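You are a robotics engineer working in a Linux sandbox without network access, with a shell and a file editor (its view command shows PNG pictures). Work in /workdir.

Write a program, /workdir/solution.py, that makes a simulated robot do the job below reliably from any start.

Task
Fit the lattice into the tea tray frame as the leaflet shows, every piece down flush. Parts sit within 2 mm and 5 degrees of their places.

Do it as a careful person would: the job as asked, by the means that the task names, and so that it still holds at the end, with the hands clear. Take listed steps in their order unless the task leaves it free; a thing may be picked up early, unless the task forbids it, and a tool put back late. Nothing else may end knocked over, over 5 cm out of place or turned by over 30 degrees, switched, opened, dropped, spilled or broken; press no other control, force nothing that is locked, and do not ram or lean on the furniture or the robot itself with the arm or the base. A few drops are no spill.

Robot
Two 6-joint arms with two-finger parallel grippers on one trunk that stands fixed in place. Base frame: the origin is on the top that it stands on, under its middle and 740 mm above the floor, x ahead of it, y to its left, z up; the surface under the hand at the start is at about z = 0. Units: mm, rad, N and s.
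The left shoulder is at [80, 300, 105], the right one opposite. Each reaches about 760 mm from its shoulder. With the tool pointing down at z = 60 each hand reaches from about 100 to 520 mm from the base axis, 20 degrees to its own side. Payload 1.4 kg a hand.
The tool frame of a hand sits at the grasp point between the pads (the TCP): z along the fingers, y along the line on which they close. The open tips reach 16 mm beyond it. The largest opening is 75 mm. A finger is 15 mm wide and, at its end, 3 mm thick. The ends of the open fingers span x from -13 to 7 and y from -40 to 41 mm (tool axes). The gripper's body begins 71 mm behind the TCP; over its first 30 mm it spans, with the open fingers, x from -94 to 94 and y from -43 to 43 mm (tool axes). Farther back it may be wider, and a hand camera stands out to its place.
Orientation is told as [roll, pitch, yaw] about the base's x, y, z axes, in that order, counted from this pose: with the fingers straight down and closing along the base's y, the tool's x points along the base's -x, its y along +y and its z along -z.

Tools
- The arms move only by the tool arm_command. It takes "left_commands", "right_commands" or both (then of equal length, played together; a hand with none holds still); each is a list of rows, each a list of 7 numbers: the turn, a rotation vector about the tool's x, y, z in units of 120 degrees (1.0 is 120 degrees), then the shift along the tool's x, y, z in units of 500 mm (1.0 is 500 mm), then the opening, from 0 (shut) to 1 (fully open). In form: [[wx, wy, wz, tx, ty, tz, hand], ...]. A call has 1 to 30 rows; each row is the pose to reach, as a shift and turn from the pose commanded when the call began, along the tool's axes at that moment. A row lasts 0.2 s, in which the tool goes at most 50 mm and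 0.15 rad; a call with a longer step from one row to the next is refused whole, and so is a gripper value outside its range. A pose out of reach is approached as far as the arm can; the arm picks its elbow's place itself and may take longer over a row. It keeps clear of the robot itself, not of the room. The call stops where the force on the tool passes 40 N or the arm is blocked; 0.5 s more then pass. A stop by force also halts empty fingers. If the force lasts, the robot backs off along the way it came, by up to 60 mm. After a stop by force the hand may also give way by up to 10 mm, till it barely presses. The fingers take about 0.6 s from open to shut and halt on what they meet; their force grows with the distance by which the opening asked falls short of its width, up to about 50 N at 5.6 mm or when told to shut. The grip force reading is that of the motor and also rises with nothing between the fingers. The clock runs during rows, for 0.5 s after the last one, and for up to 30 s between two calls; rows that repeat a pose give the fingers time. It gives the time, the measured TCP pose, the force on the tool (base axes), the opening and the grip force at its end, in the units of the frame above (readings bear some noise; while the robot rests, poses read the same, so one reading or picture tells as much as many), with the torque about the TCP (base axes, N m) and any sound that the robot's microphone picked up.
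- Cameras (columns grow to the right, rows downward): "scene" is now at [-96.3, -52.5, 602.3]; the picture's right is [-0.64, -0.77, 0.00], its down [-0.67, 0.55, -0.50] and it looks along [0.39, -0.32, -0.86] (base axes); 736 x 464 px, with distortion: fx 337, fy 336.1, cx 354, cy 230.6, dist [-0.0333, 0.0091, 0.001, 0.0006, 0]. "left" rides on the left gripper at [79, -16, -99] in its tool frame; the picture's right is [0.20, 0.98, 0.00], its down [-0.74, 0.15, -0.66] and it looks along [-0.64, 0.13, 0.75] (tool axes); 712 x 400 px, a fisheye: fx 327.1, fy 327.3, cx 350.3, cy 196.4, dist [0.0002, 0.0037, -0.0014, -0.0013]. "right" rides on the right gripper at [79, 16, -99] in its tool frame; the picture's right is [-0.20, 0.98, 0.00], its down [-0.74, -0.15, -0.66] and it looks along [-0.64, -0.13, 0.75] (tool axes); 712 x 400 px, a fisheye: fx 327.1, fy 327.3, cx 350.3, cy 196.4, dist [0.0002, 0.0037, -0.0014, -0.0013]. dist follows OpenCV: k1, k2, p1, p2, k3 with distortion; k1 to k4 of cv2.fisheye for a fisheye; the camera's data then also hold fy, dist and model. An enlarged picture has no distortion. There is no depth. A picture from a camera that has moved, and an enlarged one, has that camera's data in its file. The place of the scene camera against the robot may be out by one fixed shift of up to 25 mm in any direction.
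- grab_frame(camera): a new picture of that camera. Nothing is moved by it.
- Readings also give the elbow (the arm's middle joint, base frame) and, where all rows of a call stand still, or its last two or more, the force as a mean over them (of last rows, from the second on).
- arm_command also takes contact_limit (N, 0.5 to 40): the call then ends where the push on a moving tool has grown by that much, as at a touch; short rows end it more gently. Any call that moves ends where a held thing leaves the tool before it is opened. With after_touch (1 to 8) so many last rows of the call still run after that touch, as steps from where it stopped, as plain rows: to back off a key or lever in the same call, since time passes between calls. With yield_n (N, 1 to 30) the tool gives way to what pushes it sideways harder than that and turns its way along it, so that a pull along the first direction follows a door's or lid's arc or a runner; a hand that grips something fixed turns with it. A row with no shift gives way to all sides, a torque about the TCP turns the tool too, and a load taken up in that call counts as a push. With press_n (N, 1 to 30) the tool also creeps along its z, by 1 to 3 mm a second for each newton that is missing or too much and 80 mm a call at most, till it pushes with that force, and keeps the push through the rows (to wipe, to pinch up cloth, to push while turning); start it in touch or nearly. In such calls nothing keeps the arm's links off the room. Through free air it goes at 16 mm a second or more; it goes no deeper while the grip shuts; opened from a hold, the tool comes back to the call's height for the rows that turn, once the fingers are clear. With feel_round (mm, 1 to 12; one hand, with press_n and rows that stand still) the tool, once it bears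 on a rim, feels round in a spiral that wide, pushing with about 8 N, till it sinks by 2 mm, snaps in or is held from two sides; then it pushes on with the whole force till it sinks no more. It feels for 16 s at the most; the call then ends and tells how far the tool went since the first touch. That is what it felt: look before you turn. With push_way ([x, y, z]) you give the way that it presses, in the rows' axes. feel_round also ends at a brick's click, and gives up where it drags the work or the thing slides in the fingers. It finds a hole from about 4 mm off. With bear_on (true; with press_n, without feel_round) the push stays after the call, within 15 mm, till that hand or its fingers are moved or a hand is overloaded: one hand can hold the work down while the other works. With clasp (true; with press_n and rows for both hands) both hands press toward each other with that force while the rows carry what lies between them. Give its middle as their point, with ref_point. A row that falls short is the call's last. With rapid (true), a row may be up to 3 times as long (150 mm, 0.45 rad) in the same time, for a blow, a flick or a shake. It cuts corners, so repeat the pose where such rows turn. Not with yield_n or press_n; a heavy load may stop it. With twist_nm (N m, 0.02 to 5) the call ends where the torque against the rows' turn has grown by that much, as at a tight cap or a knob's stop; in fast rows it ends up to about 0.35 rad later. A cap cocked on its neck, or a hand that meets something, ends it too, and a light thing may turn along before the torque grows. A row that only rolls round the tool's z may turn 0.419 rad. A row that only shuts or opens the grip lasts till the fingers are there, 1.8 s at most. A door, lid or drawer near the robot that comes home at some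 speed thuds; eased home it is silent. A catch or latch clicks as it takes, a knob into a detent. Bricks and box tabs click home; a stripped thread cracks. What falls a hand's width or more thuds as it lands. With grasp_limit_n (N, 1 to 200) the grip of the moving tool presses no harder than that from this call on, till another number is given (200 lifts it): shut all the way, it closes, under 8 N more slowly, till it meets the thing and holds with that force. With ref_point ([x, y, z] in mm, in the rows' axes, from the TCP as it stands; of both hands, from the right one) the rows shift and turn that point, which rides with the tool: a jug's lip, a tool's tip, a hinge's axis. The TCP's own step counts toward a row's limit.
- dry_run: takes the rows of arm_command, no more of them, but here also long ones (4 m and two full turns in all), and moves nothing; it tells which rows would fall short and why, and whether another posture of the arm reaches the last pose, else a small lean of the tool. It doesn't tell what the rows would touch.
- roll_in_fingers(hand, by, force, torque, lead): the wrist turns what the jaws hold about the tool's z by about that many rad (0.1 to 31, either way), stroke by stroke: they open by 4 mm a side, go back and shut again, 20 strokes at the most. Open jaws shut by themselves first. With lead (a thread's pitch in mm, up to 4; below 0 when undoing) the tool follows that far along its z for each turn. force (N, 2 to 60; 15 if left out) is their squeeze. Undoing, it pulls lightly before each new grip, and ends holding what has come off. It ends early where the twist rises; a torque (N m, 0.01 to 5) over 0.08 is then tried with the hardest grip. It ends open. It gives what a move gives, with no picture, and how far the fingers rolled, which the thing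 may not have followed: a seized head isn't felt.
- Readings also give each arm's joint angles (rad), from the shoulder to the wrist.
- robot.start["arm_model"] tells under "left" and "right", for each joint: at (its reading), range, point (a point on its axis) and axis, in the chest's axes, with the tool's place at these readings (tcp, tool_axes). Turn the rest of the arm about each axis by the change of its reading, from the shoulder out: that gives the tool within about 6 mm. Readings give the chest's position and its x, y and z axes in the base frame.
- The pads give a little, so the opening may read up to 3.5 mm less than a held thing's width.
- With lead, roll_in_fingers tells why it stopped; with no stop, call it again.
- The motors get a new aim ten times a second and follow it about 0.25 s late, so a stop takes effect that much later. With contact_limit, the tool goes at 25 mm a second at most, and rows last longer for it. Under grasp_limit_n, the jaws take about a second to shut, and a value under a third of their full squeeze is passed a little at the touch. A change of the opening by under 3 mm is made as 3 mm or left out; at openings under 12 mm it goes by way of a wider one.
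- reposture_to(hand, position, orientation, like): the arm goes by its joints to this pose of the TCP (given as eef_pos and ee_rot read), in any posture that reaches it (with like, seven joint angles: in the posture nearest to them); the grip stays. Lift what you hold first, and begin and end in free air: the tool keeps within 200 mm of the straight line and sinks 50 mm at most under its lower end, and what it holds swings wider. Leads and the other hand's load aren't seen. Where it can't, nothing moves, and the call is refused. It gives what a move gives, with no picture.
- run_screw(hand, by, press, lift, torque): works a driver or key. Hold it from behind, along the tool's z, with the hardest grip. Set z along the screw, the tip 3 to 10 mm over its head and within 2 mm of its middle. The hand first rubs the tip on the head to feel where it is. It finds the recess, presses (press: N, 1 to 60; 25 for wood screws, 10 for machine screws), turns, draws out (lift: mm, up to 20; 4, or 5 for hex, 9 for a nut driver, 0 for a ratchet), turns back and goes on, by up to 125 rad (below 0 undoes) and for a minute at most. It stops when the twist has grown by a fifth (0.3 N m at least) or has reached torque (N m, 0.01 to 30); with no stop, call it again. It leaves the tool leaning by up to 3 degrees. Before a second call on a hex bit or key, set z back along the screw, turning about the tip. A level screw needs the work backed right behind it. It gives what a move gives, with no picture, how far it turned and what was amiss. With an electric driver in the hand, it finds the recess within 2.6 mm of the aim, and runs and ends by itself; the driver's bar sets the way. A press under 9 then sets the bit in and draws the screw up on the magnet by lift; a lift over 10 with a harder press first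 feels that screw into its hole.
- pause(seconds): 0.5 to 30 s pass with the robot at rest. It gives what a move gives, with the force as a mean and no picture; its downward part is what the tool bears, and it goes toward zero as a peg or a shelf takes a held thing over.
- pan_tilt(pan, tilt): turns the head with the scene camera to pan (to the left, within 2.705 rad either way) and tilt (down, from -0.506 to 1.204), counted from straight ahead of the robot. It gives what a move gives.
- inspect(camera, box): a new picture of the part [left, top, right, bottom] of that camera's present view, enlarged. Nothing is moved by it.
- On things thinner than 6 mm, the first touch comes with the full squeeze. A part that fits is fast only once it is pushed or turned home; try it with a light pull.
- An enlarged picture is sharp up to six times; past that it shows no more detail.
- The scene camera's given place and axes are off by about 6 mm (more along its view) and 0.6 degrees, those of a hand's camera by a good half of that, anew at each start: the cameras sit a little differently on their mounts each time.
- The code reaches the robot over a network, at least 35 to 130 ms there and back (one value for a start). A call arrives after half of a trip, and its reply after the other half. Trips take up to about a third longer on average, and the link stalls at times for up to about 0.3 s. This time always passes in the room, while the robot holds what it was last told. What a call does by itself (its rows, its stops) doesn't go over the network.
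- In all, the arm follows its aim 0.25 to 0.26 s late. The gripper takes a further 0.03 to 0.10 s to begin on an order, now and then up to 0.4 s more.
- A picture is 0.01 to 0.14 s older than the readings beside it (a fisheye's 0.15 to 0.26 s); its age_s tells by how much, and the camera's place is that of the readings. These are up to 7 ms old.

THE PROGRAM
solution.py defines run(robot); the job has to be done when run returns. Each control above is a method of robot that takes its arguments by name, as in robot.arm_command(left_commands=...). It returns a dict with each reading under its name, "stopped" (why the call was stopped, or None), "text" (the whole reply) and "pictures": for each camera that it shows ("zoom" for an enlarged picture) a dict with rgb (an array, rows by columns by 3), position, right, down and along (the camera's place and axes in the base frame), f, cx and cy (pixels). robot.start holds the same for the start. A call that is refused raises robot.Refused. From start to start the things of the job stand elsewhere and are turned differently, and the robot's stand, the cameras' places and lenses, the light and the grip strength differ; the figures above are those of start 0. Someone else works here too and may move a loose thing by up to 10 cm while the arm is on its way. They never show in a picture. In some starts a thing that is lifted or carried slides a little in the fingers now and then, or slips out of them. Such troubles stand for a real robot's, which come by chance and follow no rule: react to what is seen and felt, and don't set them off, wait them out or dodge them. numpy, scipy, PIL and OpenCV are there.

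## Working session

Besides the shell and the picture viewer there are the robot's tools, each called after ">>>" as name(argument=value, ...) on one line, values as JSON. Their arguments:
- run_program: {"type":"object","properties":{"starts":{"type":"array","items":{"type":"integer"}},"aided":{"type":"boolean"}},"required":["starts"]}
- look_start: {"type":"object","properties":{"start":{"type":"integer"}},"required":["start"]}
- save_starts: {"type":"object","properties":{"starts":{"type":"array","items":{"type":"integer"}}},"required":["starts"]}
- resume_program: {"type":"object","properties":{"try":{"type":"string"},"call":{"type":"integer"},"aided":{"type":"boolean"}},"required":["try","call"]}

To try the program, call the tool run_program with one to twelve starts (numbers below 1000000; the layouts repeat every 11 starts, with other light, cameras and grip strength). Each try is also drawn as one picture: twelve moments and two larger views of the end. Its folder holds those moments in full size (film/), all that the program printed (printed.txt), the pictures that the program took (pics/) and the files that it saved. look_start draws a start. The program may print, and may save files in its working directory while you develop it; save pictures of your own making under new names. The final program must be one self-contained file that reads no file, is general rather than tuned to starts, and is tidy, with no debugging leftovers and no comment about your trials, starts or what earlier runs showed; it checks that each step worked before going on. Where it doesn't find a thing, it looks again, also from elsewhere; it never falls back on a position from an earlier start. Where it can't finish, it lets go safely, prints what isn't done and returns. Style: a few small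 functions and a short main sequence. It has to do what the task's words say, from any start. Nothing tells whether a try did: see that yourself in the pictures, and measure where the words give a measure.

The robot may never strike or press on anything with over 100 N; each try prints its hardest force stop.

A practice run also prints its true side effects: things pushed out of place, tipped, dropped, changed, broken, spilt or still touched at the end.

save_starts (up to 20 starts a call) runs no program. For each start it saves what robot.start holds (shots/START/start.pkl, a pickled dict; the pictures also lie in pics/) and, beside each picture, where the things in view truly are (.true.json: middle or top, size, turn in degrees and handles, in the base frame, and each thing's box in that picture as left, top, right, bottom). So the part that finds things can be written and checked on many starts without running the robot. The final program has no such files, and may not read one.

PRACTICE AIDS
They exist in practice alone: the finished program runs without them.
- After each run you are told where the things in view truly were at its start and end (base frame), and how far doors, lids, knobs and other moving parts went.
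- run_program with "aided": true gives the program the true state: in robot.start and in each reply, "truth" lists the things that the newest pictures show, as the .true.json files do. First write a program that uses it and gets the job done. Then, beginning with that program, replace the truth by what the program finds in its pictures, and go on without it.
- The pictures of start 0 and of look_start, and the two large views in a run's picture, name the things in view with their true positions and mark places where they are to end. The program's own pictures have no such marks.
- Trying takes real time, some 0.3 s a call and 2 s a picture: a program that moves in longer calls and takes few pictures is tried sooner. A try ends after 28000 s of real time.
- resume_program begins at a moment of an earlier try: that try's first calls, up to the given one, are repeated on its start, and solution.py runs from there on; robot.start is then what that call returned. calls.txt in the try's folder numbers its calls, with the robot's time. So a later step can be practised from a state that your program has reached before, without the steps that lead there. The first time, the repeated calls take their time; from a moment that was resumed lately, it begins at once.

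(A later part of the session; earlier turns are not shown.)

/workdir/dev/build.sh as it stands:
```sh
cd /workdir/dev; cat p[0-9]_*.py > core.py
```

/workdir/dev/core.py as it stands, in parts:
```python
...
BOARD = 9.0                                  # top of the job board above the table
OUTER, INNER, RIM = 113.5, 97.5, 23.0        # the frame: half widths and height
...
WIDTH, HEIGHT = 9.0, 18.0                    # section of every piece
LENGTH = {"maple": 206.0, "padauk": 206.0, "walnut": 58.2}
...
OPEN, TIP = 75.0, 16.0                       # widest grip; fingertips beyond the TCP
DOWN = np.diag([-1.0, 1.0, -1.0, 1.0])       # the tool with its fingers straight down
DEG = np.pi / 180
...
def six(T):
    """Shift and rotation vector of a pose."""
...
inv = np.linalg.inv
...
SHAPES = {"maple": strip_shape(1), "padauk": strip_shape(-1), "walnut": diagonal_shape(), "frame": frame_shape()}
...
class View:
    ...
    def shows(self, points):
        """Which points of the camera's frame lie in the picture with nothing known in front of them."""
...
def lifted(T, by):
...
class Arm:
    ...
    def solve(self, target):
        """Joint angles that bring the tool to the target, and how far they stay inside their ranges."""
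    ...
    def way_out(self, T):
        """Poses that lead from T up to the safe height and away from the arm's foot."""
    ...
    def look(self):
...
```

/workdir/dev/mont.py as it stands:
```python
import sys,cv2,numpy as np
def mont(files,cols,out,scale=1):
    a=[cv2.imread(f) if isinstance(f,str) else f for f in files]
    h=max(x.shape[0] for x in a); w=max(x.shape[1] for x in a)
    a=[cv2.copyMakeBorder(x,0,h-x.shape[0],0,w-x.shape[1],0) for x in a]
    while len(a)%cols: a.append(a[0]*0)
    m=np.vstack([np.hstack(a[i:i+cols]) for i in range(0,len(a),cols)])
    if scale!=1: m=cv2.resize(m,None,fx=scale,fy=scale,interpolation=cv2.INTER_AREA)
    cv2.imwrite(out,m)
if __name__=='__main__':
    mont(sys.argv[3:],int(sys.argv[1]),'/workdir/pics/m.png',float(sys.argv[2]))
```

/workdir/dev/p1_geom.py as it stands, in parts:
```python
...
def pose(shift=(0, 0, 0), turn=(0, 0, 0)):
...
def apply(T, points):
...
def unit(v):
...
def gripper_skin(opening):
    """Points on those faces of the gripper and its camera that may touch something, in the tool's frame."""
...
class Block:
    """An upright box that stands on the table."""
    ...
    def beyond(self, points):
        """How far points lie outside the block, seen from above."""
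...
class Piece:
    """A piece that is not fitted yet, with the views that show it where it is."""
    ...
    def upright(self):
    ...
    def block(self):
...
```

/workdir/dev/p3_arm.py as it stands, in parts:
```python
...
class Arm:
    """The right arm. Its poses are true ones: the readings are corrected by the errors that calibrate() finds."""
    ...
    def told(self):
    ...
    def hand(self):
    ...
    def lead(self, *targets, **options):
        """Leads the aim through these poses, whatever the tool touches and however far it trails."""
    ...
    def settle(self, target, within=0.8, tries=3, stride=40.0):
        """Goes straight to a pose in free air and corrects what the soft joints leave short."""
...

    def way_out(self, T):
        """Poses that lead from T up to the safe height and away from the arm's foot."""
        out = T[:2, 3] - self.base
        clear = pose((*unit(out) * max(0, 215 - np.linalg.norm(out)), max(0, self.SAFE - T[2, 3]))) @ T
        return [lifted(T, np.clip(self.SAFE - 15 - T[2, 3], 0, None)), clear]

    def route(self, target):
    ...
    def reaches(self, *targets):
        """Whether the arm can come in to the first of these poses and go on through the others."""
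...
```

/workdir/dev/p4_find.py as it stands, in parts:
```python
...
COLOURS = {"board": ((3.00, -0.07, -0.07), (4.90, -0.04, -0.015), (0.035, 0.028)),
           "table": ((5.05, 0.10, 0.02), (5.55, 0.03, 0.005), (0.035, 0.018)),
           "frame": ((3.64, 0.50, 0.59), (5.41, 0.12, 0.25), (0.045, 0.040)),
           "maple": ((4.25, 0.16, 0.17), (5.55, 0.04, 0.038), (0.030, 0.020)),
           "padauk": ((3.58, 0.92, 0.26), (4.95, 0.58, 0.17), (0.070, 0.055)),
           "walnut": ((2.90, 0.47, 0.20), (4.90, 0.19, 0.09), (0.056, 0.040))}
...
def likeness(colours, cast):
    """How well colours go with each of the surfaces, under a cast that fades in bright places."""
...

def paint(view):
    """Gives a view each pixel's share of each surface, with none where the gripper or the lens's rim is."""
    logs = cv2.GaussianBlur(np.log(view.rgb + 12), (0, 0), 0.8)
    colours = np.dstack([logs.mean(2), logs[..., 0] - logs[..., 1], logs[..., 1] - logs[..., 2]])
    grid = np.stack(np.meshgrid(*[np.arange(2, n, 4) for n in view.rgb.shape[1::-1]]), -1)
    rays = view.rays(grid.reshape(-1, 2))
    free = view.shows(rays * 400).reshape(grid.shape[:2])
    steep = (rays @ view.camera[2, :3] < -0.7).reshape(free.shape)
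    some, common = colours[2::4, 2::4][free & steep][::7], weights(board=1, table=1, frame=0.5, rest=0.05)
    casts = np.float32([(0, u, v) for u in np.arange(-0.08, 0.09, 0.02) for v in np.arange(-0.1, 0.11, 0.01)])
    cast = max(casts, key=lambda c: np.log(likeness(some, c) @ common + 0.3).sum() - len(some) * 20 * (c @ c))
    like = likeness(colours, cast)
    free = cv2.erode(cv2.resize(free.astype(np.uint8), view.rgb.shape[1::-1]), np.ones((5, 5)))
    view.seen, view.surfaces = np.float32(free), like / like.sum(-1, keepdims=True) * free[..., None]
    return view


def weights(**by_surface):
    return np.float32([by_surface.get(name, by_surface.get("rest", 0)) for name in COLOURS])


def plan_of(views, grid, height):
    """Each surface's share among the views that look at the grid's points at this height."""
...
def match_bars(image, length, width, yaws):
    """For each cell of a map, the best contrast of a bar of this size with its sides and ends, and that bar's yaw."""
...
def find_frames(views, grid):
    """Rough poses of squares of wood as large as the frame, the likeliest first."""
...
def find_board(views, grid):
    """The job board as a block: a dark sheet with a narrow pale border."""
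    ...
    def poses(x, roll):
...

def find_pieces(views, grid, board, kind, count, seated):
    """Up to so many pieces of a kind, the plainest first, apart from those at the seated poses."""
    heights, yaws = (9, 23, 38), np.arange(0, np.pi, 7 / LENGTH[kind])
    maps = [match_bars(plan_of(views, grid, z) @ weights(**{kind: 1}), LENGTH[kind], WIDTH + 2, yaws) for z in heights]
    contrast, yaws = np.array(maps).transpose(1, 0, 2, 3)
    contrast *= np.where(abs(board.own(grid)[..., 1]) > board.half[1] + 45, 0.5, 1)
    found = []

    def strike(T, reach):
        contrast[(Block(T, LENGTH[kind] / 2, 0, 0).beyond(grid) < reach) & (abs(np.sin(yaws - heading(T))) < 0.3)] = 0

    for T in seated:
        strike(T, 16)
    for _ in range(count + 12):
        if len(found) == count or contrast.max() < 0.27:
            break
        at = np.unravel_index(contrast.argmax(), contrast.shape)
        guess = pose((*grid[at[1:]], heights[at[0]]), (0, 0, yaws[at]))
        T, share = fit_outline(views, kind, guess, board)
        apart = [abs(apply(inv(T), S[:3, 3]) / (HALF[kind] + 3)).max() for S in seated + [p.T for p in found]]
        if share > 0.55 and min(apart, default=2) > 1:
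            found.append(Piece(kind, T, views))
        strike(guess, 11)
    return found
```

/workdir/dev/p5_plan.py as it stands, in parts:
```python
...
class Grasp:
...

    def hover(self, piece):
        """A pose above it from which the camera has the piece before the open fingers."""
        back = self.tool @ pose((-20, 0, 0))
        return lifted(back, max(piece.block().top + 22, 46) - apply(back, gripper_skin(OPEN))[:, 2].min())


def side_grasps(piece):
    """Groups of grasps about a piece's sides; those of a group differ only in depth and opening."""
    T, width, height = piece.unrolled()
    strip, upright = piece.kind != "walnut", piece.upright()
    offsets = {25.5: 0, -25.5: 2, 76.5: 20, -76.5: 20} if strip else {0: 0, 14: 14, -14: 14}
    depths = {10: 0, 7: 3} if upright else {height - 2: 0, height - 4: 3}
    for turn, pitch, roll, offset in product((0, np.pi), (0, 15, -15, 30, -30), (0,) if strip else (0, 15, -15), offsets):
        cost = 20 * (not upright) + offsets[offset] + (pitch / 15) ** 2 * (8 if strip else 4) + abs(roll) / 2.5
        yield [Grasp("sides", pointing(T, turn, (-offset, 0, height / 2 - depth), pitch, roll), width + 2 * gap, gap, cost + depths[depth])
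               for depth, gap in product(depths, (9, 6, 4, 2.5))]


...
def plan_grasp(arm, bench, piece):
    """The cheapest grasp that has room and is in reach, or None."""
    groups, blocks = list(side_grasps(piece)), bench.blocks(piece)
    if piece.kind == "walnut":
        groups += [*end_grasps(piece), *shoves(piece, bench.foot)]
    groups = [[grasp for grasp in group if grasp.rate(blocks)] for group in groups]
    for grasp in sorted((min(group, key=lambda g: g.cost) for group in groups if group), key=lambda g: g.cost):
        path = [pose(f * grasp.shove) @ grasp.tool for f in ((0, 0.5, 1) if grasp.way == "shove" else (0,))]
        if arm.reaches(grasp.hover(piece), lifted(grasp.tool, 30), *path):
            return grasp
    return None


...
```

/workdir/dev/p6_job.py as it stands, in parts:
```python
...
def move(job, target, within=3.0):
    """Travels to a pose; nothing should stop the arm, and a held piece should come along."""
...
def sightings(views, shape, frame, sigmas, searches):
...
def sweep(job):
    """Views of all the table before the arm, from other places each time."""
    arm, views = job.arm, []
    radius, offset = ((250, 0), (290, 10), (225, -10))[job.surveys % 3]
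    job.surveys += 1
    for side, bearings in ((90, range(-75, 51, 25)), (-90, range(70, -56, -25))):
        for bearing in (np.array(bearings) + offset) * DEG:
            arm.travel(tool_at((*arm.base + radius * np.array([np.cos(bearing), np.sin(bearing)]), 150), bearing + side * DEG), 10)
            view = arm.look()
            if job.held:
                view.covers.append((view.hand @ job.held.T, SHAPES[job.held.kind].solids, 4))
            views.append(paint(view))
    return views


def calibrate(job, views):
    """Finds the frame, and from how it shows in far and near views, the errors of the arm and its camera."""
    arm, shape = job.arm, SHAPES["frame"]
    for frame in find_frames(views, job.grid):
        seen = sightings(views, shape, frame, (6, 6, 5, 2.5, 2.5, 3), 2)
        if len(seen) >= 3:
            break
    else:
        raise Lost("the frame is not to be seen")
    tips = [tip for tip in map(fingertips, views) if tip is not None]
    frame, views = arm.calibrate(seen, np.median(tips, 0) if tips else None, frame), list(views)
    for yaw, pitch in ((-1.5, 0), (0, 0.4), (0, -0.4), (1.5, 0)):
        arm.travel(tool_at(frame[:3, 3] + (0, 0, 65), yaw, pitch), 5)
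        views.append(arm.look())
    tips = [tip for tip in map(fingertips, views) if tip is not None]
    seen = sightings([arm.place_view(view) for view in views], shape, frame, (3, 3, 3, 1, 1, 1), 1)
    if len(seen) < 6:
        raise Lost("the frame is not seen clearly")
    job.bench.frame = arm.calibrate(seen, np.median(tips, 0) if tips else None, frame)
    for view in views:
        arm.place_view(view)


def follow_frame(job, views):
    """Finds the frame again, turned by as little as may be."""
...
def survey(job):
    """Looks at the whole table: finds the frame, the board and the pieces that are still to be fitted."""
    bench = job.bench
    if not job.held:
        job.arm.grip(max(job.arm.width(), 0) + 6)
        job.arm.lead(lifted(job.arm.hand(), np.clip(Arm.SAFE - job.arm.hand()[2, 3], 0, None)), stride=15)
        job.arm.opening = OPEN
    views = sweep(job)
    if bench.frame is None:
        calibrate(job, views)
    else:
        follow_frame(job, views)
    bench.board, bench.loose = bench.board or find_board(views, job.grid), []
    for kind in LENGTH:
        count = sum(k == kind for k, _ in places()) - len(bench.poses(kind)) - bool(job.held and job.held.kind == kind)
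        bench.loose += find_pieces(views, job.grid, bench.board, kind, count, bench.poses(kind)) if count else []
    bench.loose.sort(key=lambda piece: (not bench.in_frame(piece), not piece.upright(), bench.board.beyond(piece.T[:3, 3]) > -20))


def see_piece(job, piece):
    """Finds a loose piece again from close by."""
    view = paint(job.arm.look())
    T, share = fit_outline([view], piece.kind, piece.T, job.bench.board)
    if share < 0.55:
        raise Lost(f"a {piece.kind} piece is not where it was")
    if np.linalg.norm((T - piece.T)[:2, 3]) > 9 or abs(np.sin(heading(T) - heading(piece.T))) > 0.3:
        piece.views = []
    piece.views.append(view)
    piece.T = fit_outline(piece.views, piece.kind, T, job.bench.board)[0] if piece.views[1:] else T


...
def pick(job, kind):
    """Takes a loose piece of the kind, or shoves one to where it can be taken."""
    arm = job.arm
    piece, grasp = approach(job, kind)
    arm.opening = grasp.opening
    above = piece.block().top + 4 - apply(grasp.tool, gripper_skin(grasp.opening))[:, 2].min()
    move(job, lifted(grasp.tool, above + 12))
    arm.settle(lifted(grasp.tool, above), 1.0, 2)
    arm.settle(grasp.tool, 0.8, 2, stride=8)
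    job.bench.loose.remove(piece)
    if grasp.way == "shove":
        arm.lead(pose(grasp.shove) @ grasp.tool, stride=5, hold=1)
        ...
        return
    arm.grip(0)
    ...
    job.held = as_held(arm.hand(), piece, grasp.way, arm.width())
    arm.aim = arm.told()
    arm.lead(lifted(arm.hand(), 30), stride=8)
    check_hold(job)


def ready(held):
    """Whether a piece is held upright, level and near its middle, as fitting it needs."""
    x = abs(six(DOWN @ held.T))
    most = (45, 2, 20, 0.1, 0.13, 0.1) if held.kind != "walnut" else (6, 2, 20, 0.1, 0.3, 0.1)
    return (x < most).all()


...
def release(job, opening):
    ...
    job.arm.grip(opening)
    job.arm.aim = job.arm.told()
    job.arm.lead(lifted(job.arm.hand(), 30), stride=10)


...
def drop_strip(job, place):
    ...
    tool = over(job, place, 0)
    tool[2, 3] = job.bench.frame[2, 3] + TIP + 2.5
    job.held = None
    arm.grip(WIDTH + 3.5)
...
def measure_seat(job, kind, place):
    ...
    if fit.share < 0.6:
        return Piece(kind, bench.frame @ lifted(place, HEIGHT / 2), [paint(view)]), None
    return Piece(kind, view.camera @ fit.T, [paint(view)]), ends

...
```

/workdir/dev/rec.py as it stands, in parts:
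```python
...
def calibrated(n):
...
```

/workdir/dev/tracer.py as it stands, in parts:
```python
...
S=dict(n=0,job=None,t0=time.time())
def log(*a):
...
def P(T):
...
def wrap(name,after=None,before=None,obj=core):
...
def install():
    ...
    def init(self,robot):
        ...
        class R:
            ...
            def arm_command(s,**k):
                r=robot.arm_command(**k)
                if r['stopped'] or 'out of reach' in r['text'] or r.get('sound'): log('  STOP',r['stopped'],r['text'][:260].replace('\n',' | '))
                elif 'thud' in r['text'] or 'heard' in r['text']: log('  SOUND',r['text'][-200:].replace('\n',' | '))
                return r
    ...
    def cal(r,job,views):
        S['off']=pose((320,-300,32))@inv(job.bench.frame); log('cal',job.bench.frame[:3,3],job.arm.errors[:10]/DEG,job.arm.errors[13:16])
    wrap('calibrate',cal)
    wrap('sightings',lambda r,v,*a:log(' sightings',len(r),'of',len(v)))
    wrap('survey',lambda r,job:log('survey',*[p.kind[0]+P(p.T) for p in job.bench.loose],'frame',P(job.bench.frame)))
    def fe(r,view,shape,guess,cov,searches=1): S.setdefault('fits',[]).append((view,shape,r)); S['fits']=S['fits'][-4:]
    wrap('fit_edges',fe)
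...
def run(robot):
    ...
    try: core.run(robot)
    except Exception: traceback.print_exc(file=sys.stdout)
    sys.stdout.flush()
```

```bash
cd /workdir/runs/017_start3; head -40 out.txt; wc -l out.txt
```

```text
  31.9  sightings 7 of 12
  37.1   STOP None t: 40.0 | left_eef_pos: [397.1, 296.4, 113.9] | left_ee_rot: [-0.005, 0.023, -0.002] | left_force: [-0.5, -0.9, 0.6] | left_torque: [0.0, -0.03, 0.0] | left_grip_width: 74.9 | left_finger_force: 0.0 | left_joint angles: [0.007, 0.449, 0.0, 1.321, 1.395, 1.566, 0.005] | left_e
  45.9  sightings 13 of 16
  45.9 cal [ 323.19 -294.98   32.  ] [ 0.18  0.28  0.41 -1.71 -0.43  3.47  0.66 -0.13  1.23 -0.48] [ 2.27 -1.61 -1.85]
  45.9 survey m(280,-6,18 yaw0 p0 r-0) m(357,39,18 yaw2 p0 r-0) m(281,-50,18 yaw0 p-0 r0) p(280,-596,18 yaw-0 p-0 r0) p(281,-550,18 yaw-0 p-0 r0) p(278,-640,18 yaw1 p0 r0) w(295,-460,18 yaw180 p-0 r-0) w(205,-505,18 yaw180 p-0 r0) w(296,-95,18 yaw-0 p-0 r0) w(295,-140,18 yaw0 p-1 r-0) w(288,-684,18 yaw10 p-0 r0) w(160,-407,18 yaw26 p0 r-0) w(169,-469,18 yaw179 p-0 r0) w(90,-82,9 yaw131 p-0 r0) frame (320,-300,32 yaw-0 p0 r0)
  45.9  plan sides tool (254,-6,33 yaw0 p0 r0) open 27.0 cost 2.2 dry 0
  70.6  see 0 maple (280,-6,18 yaw0 p0 r-0) -> (273,-5,18 yaw0 p-0 r0) 0.41 -> (280,-6,18 yaw0 p0 r-0) TRUE [280  -5  18] yaw0 tilt0
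Looking again: a maple piece is not where it was.
 105.2  sightings 9 of 12
 105.2 survey m(280,-51,18 yaw-0 p-0 r0) m(359,39,18 yaw2 p0 r0) m(280,-6,18 yaw0 p-0 r0) p(280,-596,18 yaw-0 p-0 r0) p(279,-641,18 yaw0 p0 r0) p(279,-550,18 yaw0 p-0 r0) w(294,-141,18 yaw-1 p0 r0) w(295,-460,18 yaw-180 p-0 r0) w(296,-95,18 yaw-1 p-0 r-0) w(206,-505,18 yaw-0 p-0 r-0) w(287,-685,18 yaw10 p-0 r0) w(90,-83,9 yaw133 p-0 r0) w(160,-406,16 yaw19 p16 r0) w(169,-469,18 yaw-3 p0 r-0) frame (320,-301,32 yaw-0 p0 r0)
 105.2  plan sides tool (255,-51,33 yaw-0 p-0 r0) open 27.0 cost 2.2 dry 0
 130.1  see 1 maple (280,-51,18 yaw-0 p-0 r0) -> (276,-50,18 yaw0 p-0 r0) 0.5 -> (280,-51,18 yaw-0 p-0 r0) TRUE [280 -50  18] yaw0 tilt0
Looking again: a maple piece is not where it was.
 163.7  sightings 9 of 12
 163.7 survey m(280,-6,18 yaw0 p0 r0) m(358,39,18 yaw2 p0 r0) m(279,-51,19 yaw0 p-0 r0) p(280,-596,18 yaw-0 p0 r0) p(280,-551,18 yaw-0 p0 r-0) p(280,-641,18 yaw0 p0 r-0) w(295,-140,18 yaw-1 p-0 r0) w(205,-505,18 yaw-180 p-0 r0) w(295,-460,18 yaw-179 p-0 r0) w(296,-94,18 yaw1 p-0 r0) w(168,-469,18 yaw179 p-0 r-0) w(161,-406,16 yaw20 p14 r0) w(286,-685,18 yaw11 p0 r0) w(91,-85,9 yaw130 p-0 r0) frame (320,-300,32 yaw0 p0 r0)
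 163.7  plan sides tool (255,-6,33 yaw0 p0 r0) open 27.0 cost 2.2 dry 0
 191.7  see 2 maple (280,-6,18 yaw0 p0 r0) -> (278,-5,18 yaw0 p-0 r0) 0.45 -> (280,-6,18 yaw0 p0 r0) TRUE [280  -5  18] yaw0 tilt0
Looking again: a maple piece is not where it was.
 226.3  sightings 10 of 12
 226.3 survey m(359,39,18 yaw2 p0 r0) m(280,-6,18 yaw-0 p0 r0) m(279,-50,18 yaw-0 p-0 r0) p(280,-596,18 yaw-0 p0 r0) p(279,-641,18 yaw0 p0 r0) p(281,-550,18 yaw-0 p-0 r0) w(295,-460,18 yaw180 p-0 r0) w(296,-95,18 yaw-0 p-0 r0) w(206,-505,18 yaw-0 p0 r0) w(295,-140,18 yaw-0 p0 r0) w(287,-685,18 yaw10 p-0 r0) w(167,-469,18 yaw-3 p-0 r0) w(161,-406,16 yaw19 p14 r0) w(90,-82,9 yaw132 p-0 r-0) frame (320,-301,32 yaw0 p0 r0)
 226.3  plan sides tool (330,38,32 yaw2 p15 r0) open 27.0 cost 10.2 dry 0
 252.2  see 3 maple (359,39,18 yaw2 p0 r0) -> (360,39,18 yaw2 p0 r0) 0.35 -> (359,39,18 yaw2 p0 r0) TRUE [360  40  18] yaw-178 tilt0
Looking again: a maple piece is not where it was.
 287.3  sightings 9 of 12
 287.3 survey m(280,-51,18 yaw-0 p0 r0) m(360,39,18 yaw2 p0 r0) m(281,-6,18 yaw0 p-0 r-0) p(280,-595,18 yaw-0 p-0 r0) p(279,-550,18 yaw0 p-0 r0) p(280,-641,18 yaw0 p0 r0) w(295,-141,18 yaw-1 p-0 r-0) w(296,-460,18 yaw-0 p-0 r0) w(296,-95,18 yaw-0 p-0 r0) w(203,-505,18 yaw-1 p-0 r0) w(288,-685,18 yaw12 p-0 r0) w(90,-83,9 yaw131 p-0 r0) w(168,-468,18 yaw-1 p0 r0) w(161,-406,16 yaw20 p15 r-0) frame (320,-300,32 yaw0 p0 r0)
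 287.3  plan sides tool (255,-50,33 yaw-0 p0 r0) open 27.0 cost 2.2 dry 0
 312.6  see 4 maple (280,-51,18 yaw-0 p0 r0) -> (273,-50,18 yaw0 p-0 r0) 0.55 -> (280,-51,18 yaw-0 p0 r0) TRUE [280 -50  18] yaw0 tilt0
Looking again: a maple piece is not where it was.
 346.4  sightings 9 of 12
 346.4 survey m(280,-6,18 yaw0 p-0 r0) m(358,39,18 yaw2 p0 r0) m(280,-50,18 yaw-0 p-0 r0) p(280,-596,18 yaw-0 p-0 r0) p(280,-551,18 yaw-0 p-0 r-0) p(279,-641,18 yaw-0 p-0 r0) w(294,-140,18 yaw-1 p0 r0) w(206,-505,18 yaw-1 p0 r0) w(294,-461,18 yaw-179 p-0 r0) w(295,-95,18 yaw179 p-0 r0) w(170,-469,18 yaw-1 p-0 r0) w(161,-406,16 yaw19 p13 r-0) w(286,-685,18 yaw12 p0 r0) w(91,-84,9 yaw131 p-0 r0) frame (320,-300,32 yaw0 p0 r0)
 346.4  plan sides tool (255,-6,33 yaw0 p-0 r0) open 27.0 cost 2.2 dry 0
 375.5  see 5 maple (280,-6,18 yaw0 p-0 r0) -> (272,-5,18 yaw0 p-0 r-0) 0.27 -> (280,-6,18 yaw0 p-0 r0) TRUE [280  -5  18] yaw0 tilt0
Looking again: a maple piece is not where it was.
 410.3  sightings 10 of 12
 410.3 survey m(360,39,18 yaw2 p0 r0) m(279,-6,18 yaw-0 p0 r0) m(279,-51,18 yaw0 p-0 r0) p(278,-595,18 yaw-0 p0 r0) p(280,-550,18 yaw-0 p0 r0) p(278,-639,18 yaw0 p0 r-0) w(295,-460,18 yaw180 p-1 r0) w(206,-504,18 yaw-0 p0 r0) w(295,-95,18 yaw0 p0 r0) w(295,-140,18 yaw1 p0 r0) w(287,-683,18 yaw10 p-0 r-0) w(169,-468,18 yaw-1 p0 r0) w(160,-406,16 yaw18 p15 r0) w(90,-84,9 yaw131 p-0 r0) frame (320,-300,32 yaw-0 p0 r0)
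 410.3  plan sides tool (330,38,32 yaw2 p15 r0) open 27.0 cost 10.2 dry 0
 438.3  see 6 maple (360,39,18 yaw2 p0 r0) -> (356,40,18 yaw2 p-0 r0) 0.29 -> (360,39,18 yaw2 p0 r0) TRUE [360  40  18] yaw-178 tilt0
Looking again: a maple piece is not where it was.
 473.5  sightings 9 of 12
 473.5 survey m(360,39,18 yaw2 p0 r0) m(280,-50,18 yaw-0 p-0 r0) m(281,-6,18 yaw-0 p-0 r0) p(280,-596,18 yaw-0 p0 r0) p(279,-550,18 yaw0 p-0 r0) p(280,-641,18 yaw0 p0 r0) w(295,-141,18 yaw-1 p-0 r0) w(295,-460,18 yaw-180 p-0 r-0) w(296,-95,18 yaw-1 p-0 r-0) w(203,-505,18 yaw-2 p-0 r0) w(287,-685,18 yaw11 p0 r0) w(90,-83,9 yaw131 p-0 r0) w(169,-469,18 yaw-1 p0 r0) w(161,-406,16 yaw20 p15 r0) frame (320,-300,32 yaw0 p0 r0)
85 out.txt
```

```bash
cd /workdir/runs/017_start3; python ../../dev/mont.py 2 0.7 d000* d001* d003* d005*; grep -n -i "reach\|stop" calls.txt | head -5; sed -n 28,42p calls.txt | cut -c1-200
```

```text
28 37.1 s arm_command
29 37.2 s grab_frame
30 40.0 s arm_command
31 40.1 s grab_frame
32 42.4 s arm_command
33 42.5 s grab_frame
34 45.9 s arm_command
35 46.0 s grab_frame
36 67.8 s arm_command
37 70.6 s arm_command
38 70.7 s grab_frame
39 72.3 s arm_command
40 73.3 s arm_command
41 76.3 s arm_command
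42 79.1 s arm_command
```

View /workdir/pics/m.png

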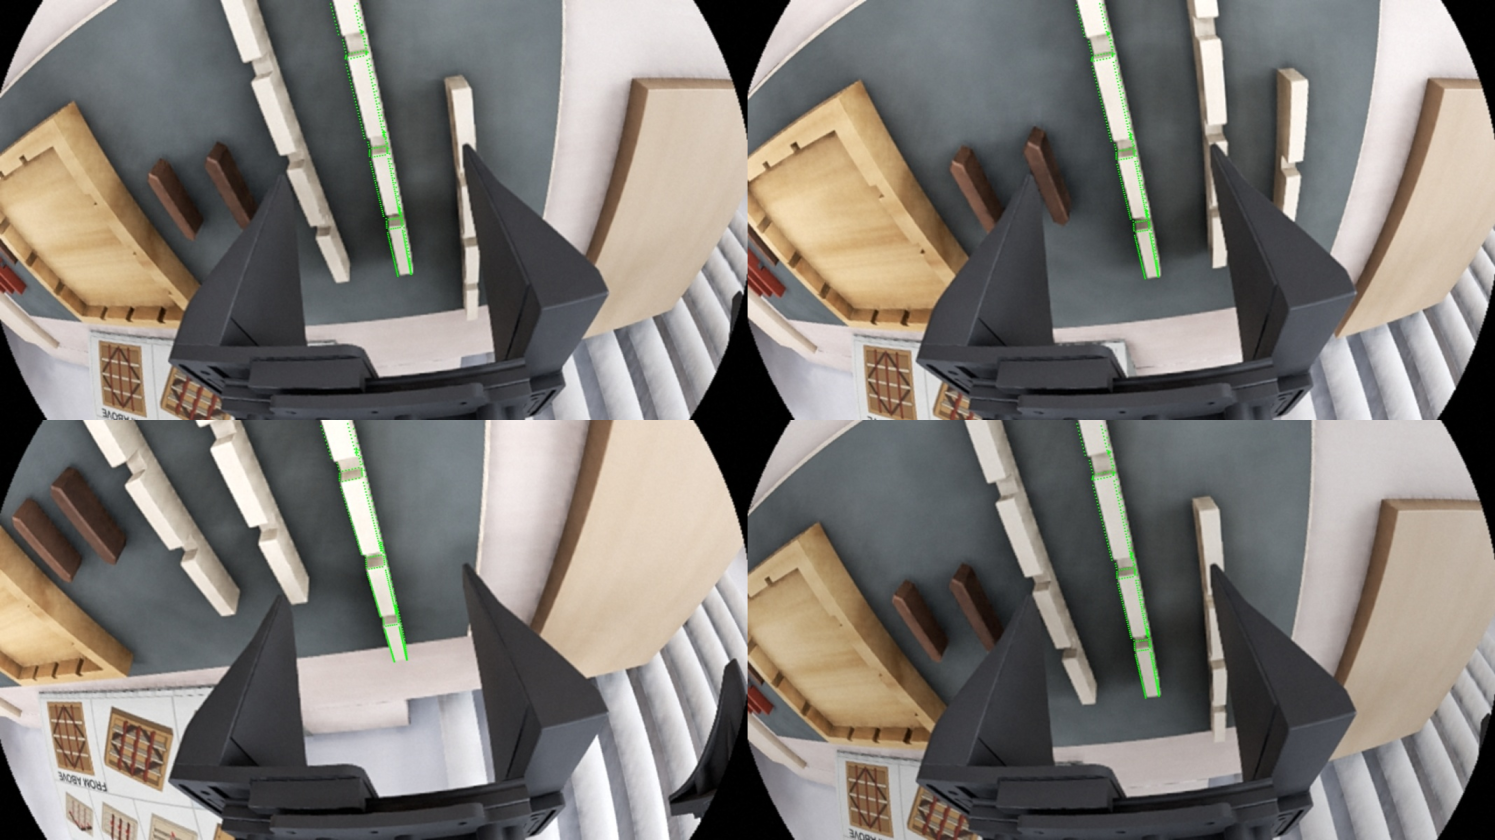

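```bash
cd /workdir && python - <<'EOF'
def sub(p,*pairs):
    p='/workdir/dev/'+p; s=open(p).read()
    for a,b in pairs:
        assert s.count(a)==1,(p,a,s.count(a)); s=s.replace(a,b)
    open(p,'w').write(s)
open('/workdir/dev/ed.py','w').write('''def sub(p,*pairs):
    p='/workdir/dev/'+p; s=open(p).read()
    for a,b in pairs:
        assert s.count(a)==1,(p,a,s.count(a)); s=s.replace(a,b)
    open(p,'w').write(s)
''')
s=open('/workdir/dev/p4_find.py').read()
a=s.index('def paint'); b=s.index('def weights')
s=s[:a]+'''def paint(view, board):
    """Gives a view each pixel's share of each surface, with none where the robot or the lens's rim is."""
    logs, size = cv2.GaussianBlur(np.log(view.rgb + 12), (0, 0), 0.8), view.rgb.shape[1::-1]
    colours = np.dstack([logs.mean(2), logs[..., 0] - logs[..., 1], logs[..., 1] - logs[..., 2]])
    grid = np.stack(np.meshgrid(*[np.arange(2, n, 4) for n in size]), -1)
    rays = view.rays(grid.reshape(-1, 2))
    free, down = view.shows(rays * 400).reshape(grid.shape[:2]), (rays @ view.camera[:3, :3].T).reshape(*grid.shape[:2], 3)
    some, common = colours[2::4, 2::4][free & (down[..., 2] < -0.7)][::7], weights(board=1, table=1, frame=0.5, rest=0.05)
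    casts = np.float32([(0, u, v) for u in np.arange(-0.08, 0.09, 0.02) for v in np.arange(-0.1, 0.11, 0.01)])
    like = likeness(colours, max(casts, key=lambda c: np.log(likeness(some, c) @ common + 0.3).sum() - len(some) * 20 * (c @ c)))
    if board:
        ground = view.camera[:3, 3] + down * (BOARD - view.camera[2, 3]) / np.minimum(down[..., 2:], -0.01)
        like[..., list(COLOURS).index("table")] *= cv2.resize(np.float32(board.beyond(ground) > -3), size)
    view.seen = np.float32(cv2.erode(cv2.resize(np.uint8(free), size), np.ones((5, 5))))
    view.surfaces = like / like.sum(-1, keepdims=True) * view.seen[..., None]
    return view


'''+s[b:]
open('/workdir/dev/p4_find.py','w').write(s)
sub('p4_find.py',('''def find_pieces(views, grid, board, kind, count, seated):
    """Up to so many pieces of a kind, the plainest first, apart from those at the seated poses."""
    heights, yaws = (9, 23, 38), np.arange(0, np.pi, 7 / LENGTH[kind])
    maps = [match_bars(plan_of(views, grid, z) @ weights(**{kind: 1}), LENGTH[kind], WIDTH + 2, yaws) for z in heights]
    contrast, yaws = np.array(maps).transpose(1, 0, 2, 3)
''','''def find_pieces(views, grid, bench, kind, count):
    """Up to so many loose pieces of a kind, the plainest first."""
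    board, seated = bench.board, bench.poses(kind)
    heights = BOARD + (RIM - 2) * (Block(bench.frame, OUTER, OUTER, 0).beyond(grid) < 0)
    plan = plan_of(views, grid, heights) @ weights(**{kind: 1})
    contrast, yaws = match_bars(plan, LENGTH[kind], WIDTH + 2, np.arange(0, np.pi, 7 / LENGTH[kind]))
'''),("pose((*grid[at[1:]], heights[at[0]])","pose((*grid[at], heights[at])"))
sub('p5_plan.py',('''        """A pose above it from which the camera has the piece before the open fingers."""
        back = self.tool @ pose((-20, 0, 0))
        return lifted(back, max(piece.block().top + 22, 46) - apply(back, gripper_skin(OPEN))[:, 2].min())
''','''        """A pose above it from which the camera sees the whole piece past the open fingers."""
        def raised(T):
            return lifted(T, max(piece.block().top + 22, 46) - apply(T, gripper_skin(OPEN))[:, 2].min())
        ahead = apply(inv(raised(self.tool)) @ piece.T, SHAPES[piece.kind].corners)[:, 0].max()
        return raised(self.tool @ pose((max(ahead - 50, -20), 0, 0)))
'''))
sub('p6_job.py',("views.append(paint(view))","views.append(view)"),
('''    for frame in find_frames(views, job.grid):
        seen = sightings(views, shape''','''    for frame in find_frames([paint(view, None) for view in views], job.grid):
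        seen = sightings(views, shape'''),
("(0, 0.4), (0, -0.4)","(0, 0.3), (0, -0.4)"),
('''    if bench.frame is None:
        calibrate(job, views)
    else:
        follow_frame(job, views)
    bench.board, bench.loose = bench.board or find_board(views, job.grid), []
''','''    if bench.board is None:
        calibrate(job, views)
        bench.board = find_board(views, job.grid)
    follow_frame(job, [paint(view, bench.board) for view in views])
    bench.loose = []
'''),
("find_pieces(views, job.grid, bench.board, kind, count, bench.poses(kind))","find_pieces(views, job.grid, bench, kind, count)"),
("view = paint(job.arm.look())","view = paint(job.arm.look(), job.bench.board)"),
("""HEIGHT / 2), [paint(view)]), None
    return Piece(kind, view.camera @ fit.T, [paint(view)]), ends""","""HEIGHT / 2), [paint(view, bench.board)]), None
    return Piece(kind, view.camera @ fit.T, [paint(view, bench.board)]), ends"""))
sub('tracer.py',("""    wrap('survey',lambda r,job:log('survey',*[p.kind[0]+P(p.T) for p in job.bench.loose],'frame',P(job.bench.frame)))
""","""    def sv(r,job):
        old=S.get('old',[]); new=[p for p in job.bench.loose if not any(np.linalg.norm((p.T-T)[:3,3])<5 for T in old)]
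        if not old: new=[p for p in new if not p.upright() or abs(p.T[2,0])>.1]
        S['old']=[p.T for p in job.bench.loose]; log('survey',len(job.bench.loose),*[p.kind[0]+P(p.T) for p in new],'frame',P(job.bench.frame))
        if job.surveys>=S.get('most',6): raise KeyboardInterrupt
    wrap('survey',sv)
"""),("except Exception:","except (Exception,KeyboardInterrupt):"),("r['text'][:260].replace('\\n',' | ')","[l for l in r['text'].split('\\n') if not l.startswith(('left_','right_','t:','chest','head'))]"),
("    wrap('sightings',lambda r,v,*a:log(' sightings',len(r),'of',len(v)))\n","    wrap('sightings',lambda r,v,*a:S.setdefault('si',[]).append(len(r)))\n"),("log('cal',","log('cal',S.pop('si'),"))
EOF
sh dev/build.sh; cd dev; cat > t25.py <<'EOF'
from rec import *
for n in range(11,22):
    a,V,T,frame=calibrated(n); off=frame@inv(pose((320,-300,32))); out=[]
    for u in T:
        kind=u['name'].split()[0]
        if kind in LENGTH and np.hypot(u['centre'][0]-60,u['centre'][1]+300)>400:
            p=Piece(kind,off@pose(u['centre'],(0,0,(u['yaw']+90)%180*DEG-np.pi/2)))
            g=next(side_grasps(p))[0]
            m=[a.solve(x) for x in (g.hover(p),lifted(g.tool,30),g.tool,a.way_out(g.tool)[1])]
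            if min(x[1] for x in m)<.1: print(n,kind,u['centre'],u['yaw'],np.array([x[1] for x in m]),m[1][0])
EOF
python t25.py
```

```text
11 maple [353.0, 44.0, 18.0] -180.0 [0.23 0.17 0.29 0.07] [0.85 0.79 0.97 1.36 1.56 0.87]
11 padauk [382.0, -628.0, 18.0] 176.0 [0.2  0.12 0.24 0.01] [-0.77  0.86  0.84  1.42  1.58 -0.68]
11 walnut [333.0, -672.0, 18.0] -151.0 [0.1  0.14 0.26 0.03] [-0.85  0.83  0.88  1.4   1.58 -1.33]
12 walnut [353.0, -714.0, 10.0] -122.0 [ 0.   -0.01  0.15 -1.  ] [-0.88  1.03  0.56  1.55  1.57 -1.82]
13 maple [361.0, 42.0, 18.0] -176.0 [ 0.16  0.08  0.21 -0.03] [0.8  0.86 0.84 1.45 1.52 0.69]
13 padauk [304.0, -692.0, 18.0] -162.0 [ 0.12  0.1   0.22 -0.01] [-0.98  0.84  0.87  1.44  1.54 -1.34]
14 maple [360.0, 40.0, 18.0] -178.0 [ 0.14  0.06  0.19 -0.05] [0.81 0.87 0.82 1.47 1.56 0.72]
14 walnut [287.0, -684.0, 18.0] 12.0 [0.06 0.11 0.23 0.01] [-0.93  0.8   0.93  1.43  1.6  -1.2 ]
15 padauk [320.0, -683.0, 18.0] 176.0 [ 0.12  0.04  0.17 -0.08] [-0.93  0.89  0.77  1.49  1.6  -0.88]
16 padauk [357.0, -685.0, 18.0] 172.0 [ 0.02 -1.    0.02 -1.  ] [-0.88  1.23  0.13  1.79  1.59 -0.75]
17 padauk [374.0, -598.0, 18.0] 4.0 [0.18 0.12 0.23 0.02] [-0.71  0.77  1.01  1.42  1.59 -0.74]
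17 walnut [324.0, -685.0, 18.0] -11.0 [-1.   -1.   -0.16 -1.  ] [-0.88  1.16  0.29  1.75  1.6  -0.65]
18 walnut [347.0, -713.0, 5.0] -8.0 [-1. -1. -1. -1.] [-0.9   1.28  0.1   1.74  1.58 -0.8 ]
20 walnut [277.0, -712.0, 5.0] -6.0 [-1.    0.12  0.26 -0.13] [-1.05  0.95  0.71  1.41  1.56 -0.89]
21 walnut [285.0, -716.0, 5.0] -5.0 [-1.   -0.03  0.13 -1.  ] [-1.    1.07  0.5   1.57  1.59 -0.95]
```

```bash
cd /workdir/dev && python - <<'EOF'
from ed import sub
sub('p3_arm.py',('''    def way_out(self, T):
        """Poses that lead from T up to the safe height and away from the arm's foot."""
        out = T[:2, 3] - self.base
        clear = pose((*unit(out) * max(0, 215 - np.linalg.norm(out)), max(0, self.SAFE - T[2, 3]))) @ T
        return [lifted(T, np.clip(self.SAFE - 15 - T[2, 3], 0, None)), clear]
''','''    def eased(self, T):
        """T with the fingers turned away from the arm's foot, as far as the wrist needs it to get there."""
        x, y = unit(T[:2, 3] - self.base)
        leant = (pose(T[:3, 3], np.array([y, -x, 0]) * lean * DEG) @ pose(-T[:3, 3]) @ T for lean in range(0, 25, 3))
        return next((L for L in leant if self.solve(L)[1] > 0.06), T)

    def rise(self, by):
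        self.aim = self.told()
        self.lead(self.eased(lifted(self.hand(), by)), stride=8)

    def way_out(self, T):
        """Poses that lead from T up to the safe height and to an easy distance from the arm's foot."""
        out = T[:2, 3] - self.base
        radius = np.linalg.norm(out)
        clear = pose((*unit(out) * (np.clip(radius, 215, 410) - radius), max(0, self.SAFE - T[2, 3]))) @ T
        return [self.eased(lifted(T, self.SAFE - 15 - T[2, 3])) if T[2, 3] < self.SAFE - 15 else T, self.eased(clear)]
'''))
sub('p5_plan.py',("def hover(self, piece):","def hover(self, arm, piece):"),("return raised(self.tool @ pose((max(ahead - 50, -20), 0, 0)))","return raised(arm.eased(raised(self.tool @ pose((max(ahead - 50, -20), 0, 0)))))"),
("arm.reaches(grasp.hover(piece), lifted(grasp.tool, 30), *path)","arm.reaches(grasp.hover(arm, piece), arm.eased(lifted(grasp.tool, 30)), *path)"),
("(0, 15, -15, 30, -30), (0,) if strip","(0, -8, 15, -15, 30, -30), (0,) if strip"),
("(pitch / 15) ** 2 * (8 if strip else 4)","(pitch / 7) ** 2"))
sub('p6_job.py',("grasp.hover(piece)","grasp.hover(job.arm, piece)"),
('''    arm.aim = arm.told()
    arm.lead(lifted(arm.hand(), 30), stride=8)
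''','''    arm.rise(30)
'''),('''    job.arm.aim = job.arm.told()
    job.arm.lead(lifted(job.arm.hand(), 30), stride=10)
''','''    job.arm.rise(30)
'''),("""        job.arm.lead(lifted(job.arm.hand(), np.clip(Arm.SAFE - job.arm.hand()[2, 3], 0, None)), stride=15)
""","""        job.arm.rise(np.clip(70 - job.arm.hand()[2, 3], 0, None))
"""),
("    move(job, lifted(grasp.tool, above + 12))\n","    move(job, arm.eased(lifted(grasp.tool, above + 12)))\n"),
("    arm.settle(lifted(grasp.tool, above), 1.0, 2)\n","    arm.settle(arm.eased(lifted(grasp.tool, above)), 1.0, 2)\n"),
("""    x = abs(six(DOWN @ held.T))
    most = (45, 2, 20, 0.1, 0.13, 0.1) if held.kind != "walnut" else (6, 2, 20, 0.1, 0.3, 0.1)
    return (x < most).all()
""","""    tips = apply(inv(held.T), (0, 0, TIP))
    return (abs(six(DOWN @ held.T)[3:]) < (0.1, 0.31, 0.1)).all() and abs(tips[0]) < (6 if held.kind == "walnut" else 45)
"""),
("""    tool[2, 3] = job.bench.frame[2, 3] + TIP + 2.5
""","""    tool = lifted(tool, job.bench.frame[2, 3] + 2.5 - apply(tool, gripper_skin(WIDTH))[:, 2].min())
"""))
EOF
sh build.sh; python -c "import tracer"
```

```text
(no output)
```

>>> run_program(starts=[3], aided=true)

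```text
start 3: the program ran to its end; ended at 1002 s after 634 calls; force stops 0; side effects: none; picture: runs/018_start3/film.png
truly, at the start (base frame, mm): tea tray frame middle [320.0, -300.0, 21.0], turned -90.0 degrees; maple lattice strip middle [360.0, 40.0, 18.0], turned -178.0 degrees; maple lattice strip middle [280.0, -5.0, 18.0], turned 0.0 degrees; maple lattice strip middle [280.0, -50.0, 18.0], turned 0.0 degrees; padauk lattice strip middle [280.0, -550.0, 18.0], turned 0.0 degrees; padauk lattice strip middle [280.0, -595.0, 18.0], turned 0.0 degrees; padauk lattice strip middle [280.0, -640.0, 18.0], turned 0.0 degrees; walnut diagonal middle [91.0, -83.0, 9.0], turned 132.0 degrees; walnut diagonal middle [205.0, -505.0, 18.0], turned 0.0 degrees; walnut diagonal middle [169.0, -469.0, 18.0], turned 179.0 degrees; walnut diagonal middle [295.0, -95.0, 18.0], turned 0.0 degrees; walnut diagonal middle [295.0, -140.0, 18.0], turned 0.0 degrees; walnut diagonal middle [287.0, -684.0, 18.0], turned 12.0 degrees; walnut diagonal middle [295.0, -460.0, 18.0], turned 0.0 degrees; mdf backing board middle [430.0, 250.0, 9.0], turned -90.0 degrees; lattice tray job board middle [320.0, -300.0, 5.0], turned -90.0 degrees
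truly, at the end (base frame, mm): tea tray frame middle [320.0, -300.0, 21.0], turned -90.0 degrees; maple lattice strip middle [269.0, -300.0, 23.0], turned 90.0 degrees; maple lattice strip middle [320.0, -300.0, 23.0], turned -90.0 degrees; maple lattice strip middle [371.0, -300.0, 23.0], turned -90.0 degrees; padauk lattice strip middle [320.0, -300.0, 23.0], turned 0.0 degrees; padauk lattice strip middle [320.0, -351.0, 23.0], turned 0.0 degrees; padauk lattice strip middle [320.0, -249.0, 23.0], turned 0.0 degrees; walnut diagonal middle [91.0, -83.0, 9.0], turned 132.0 degrees; walnut diagonal middle [159.0, -406.0, 17.0], turned -160.0 degrees; walnut diagonal middle [396.0, -325.0, 23.0], turned -135.0 degrees; walnut diagonal middle [169.0, -469.0, 18.0], turned 179.0 degrees; walnut diagonal middle [234.0, 9.0, 18.0], turned 60.0 degrees; walnut diagonal middle [295.0, -140.0, 18.0], turned 0.0 degrees; walnut diagonal middle [287.0, -684.0, 18.0], turned 12.0 degrees; walnut diagonal middle [397.0, -275.0, 23.0], turned -45.0 degrees; mdf backing board middle [430.0, 250.0, 9.0], turned -90.0 degrees
```

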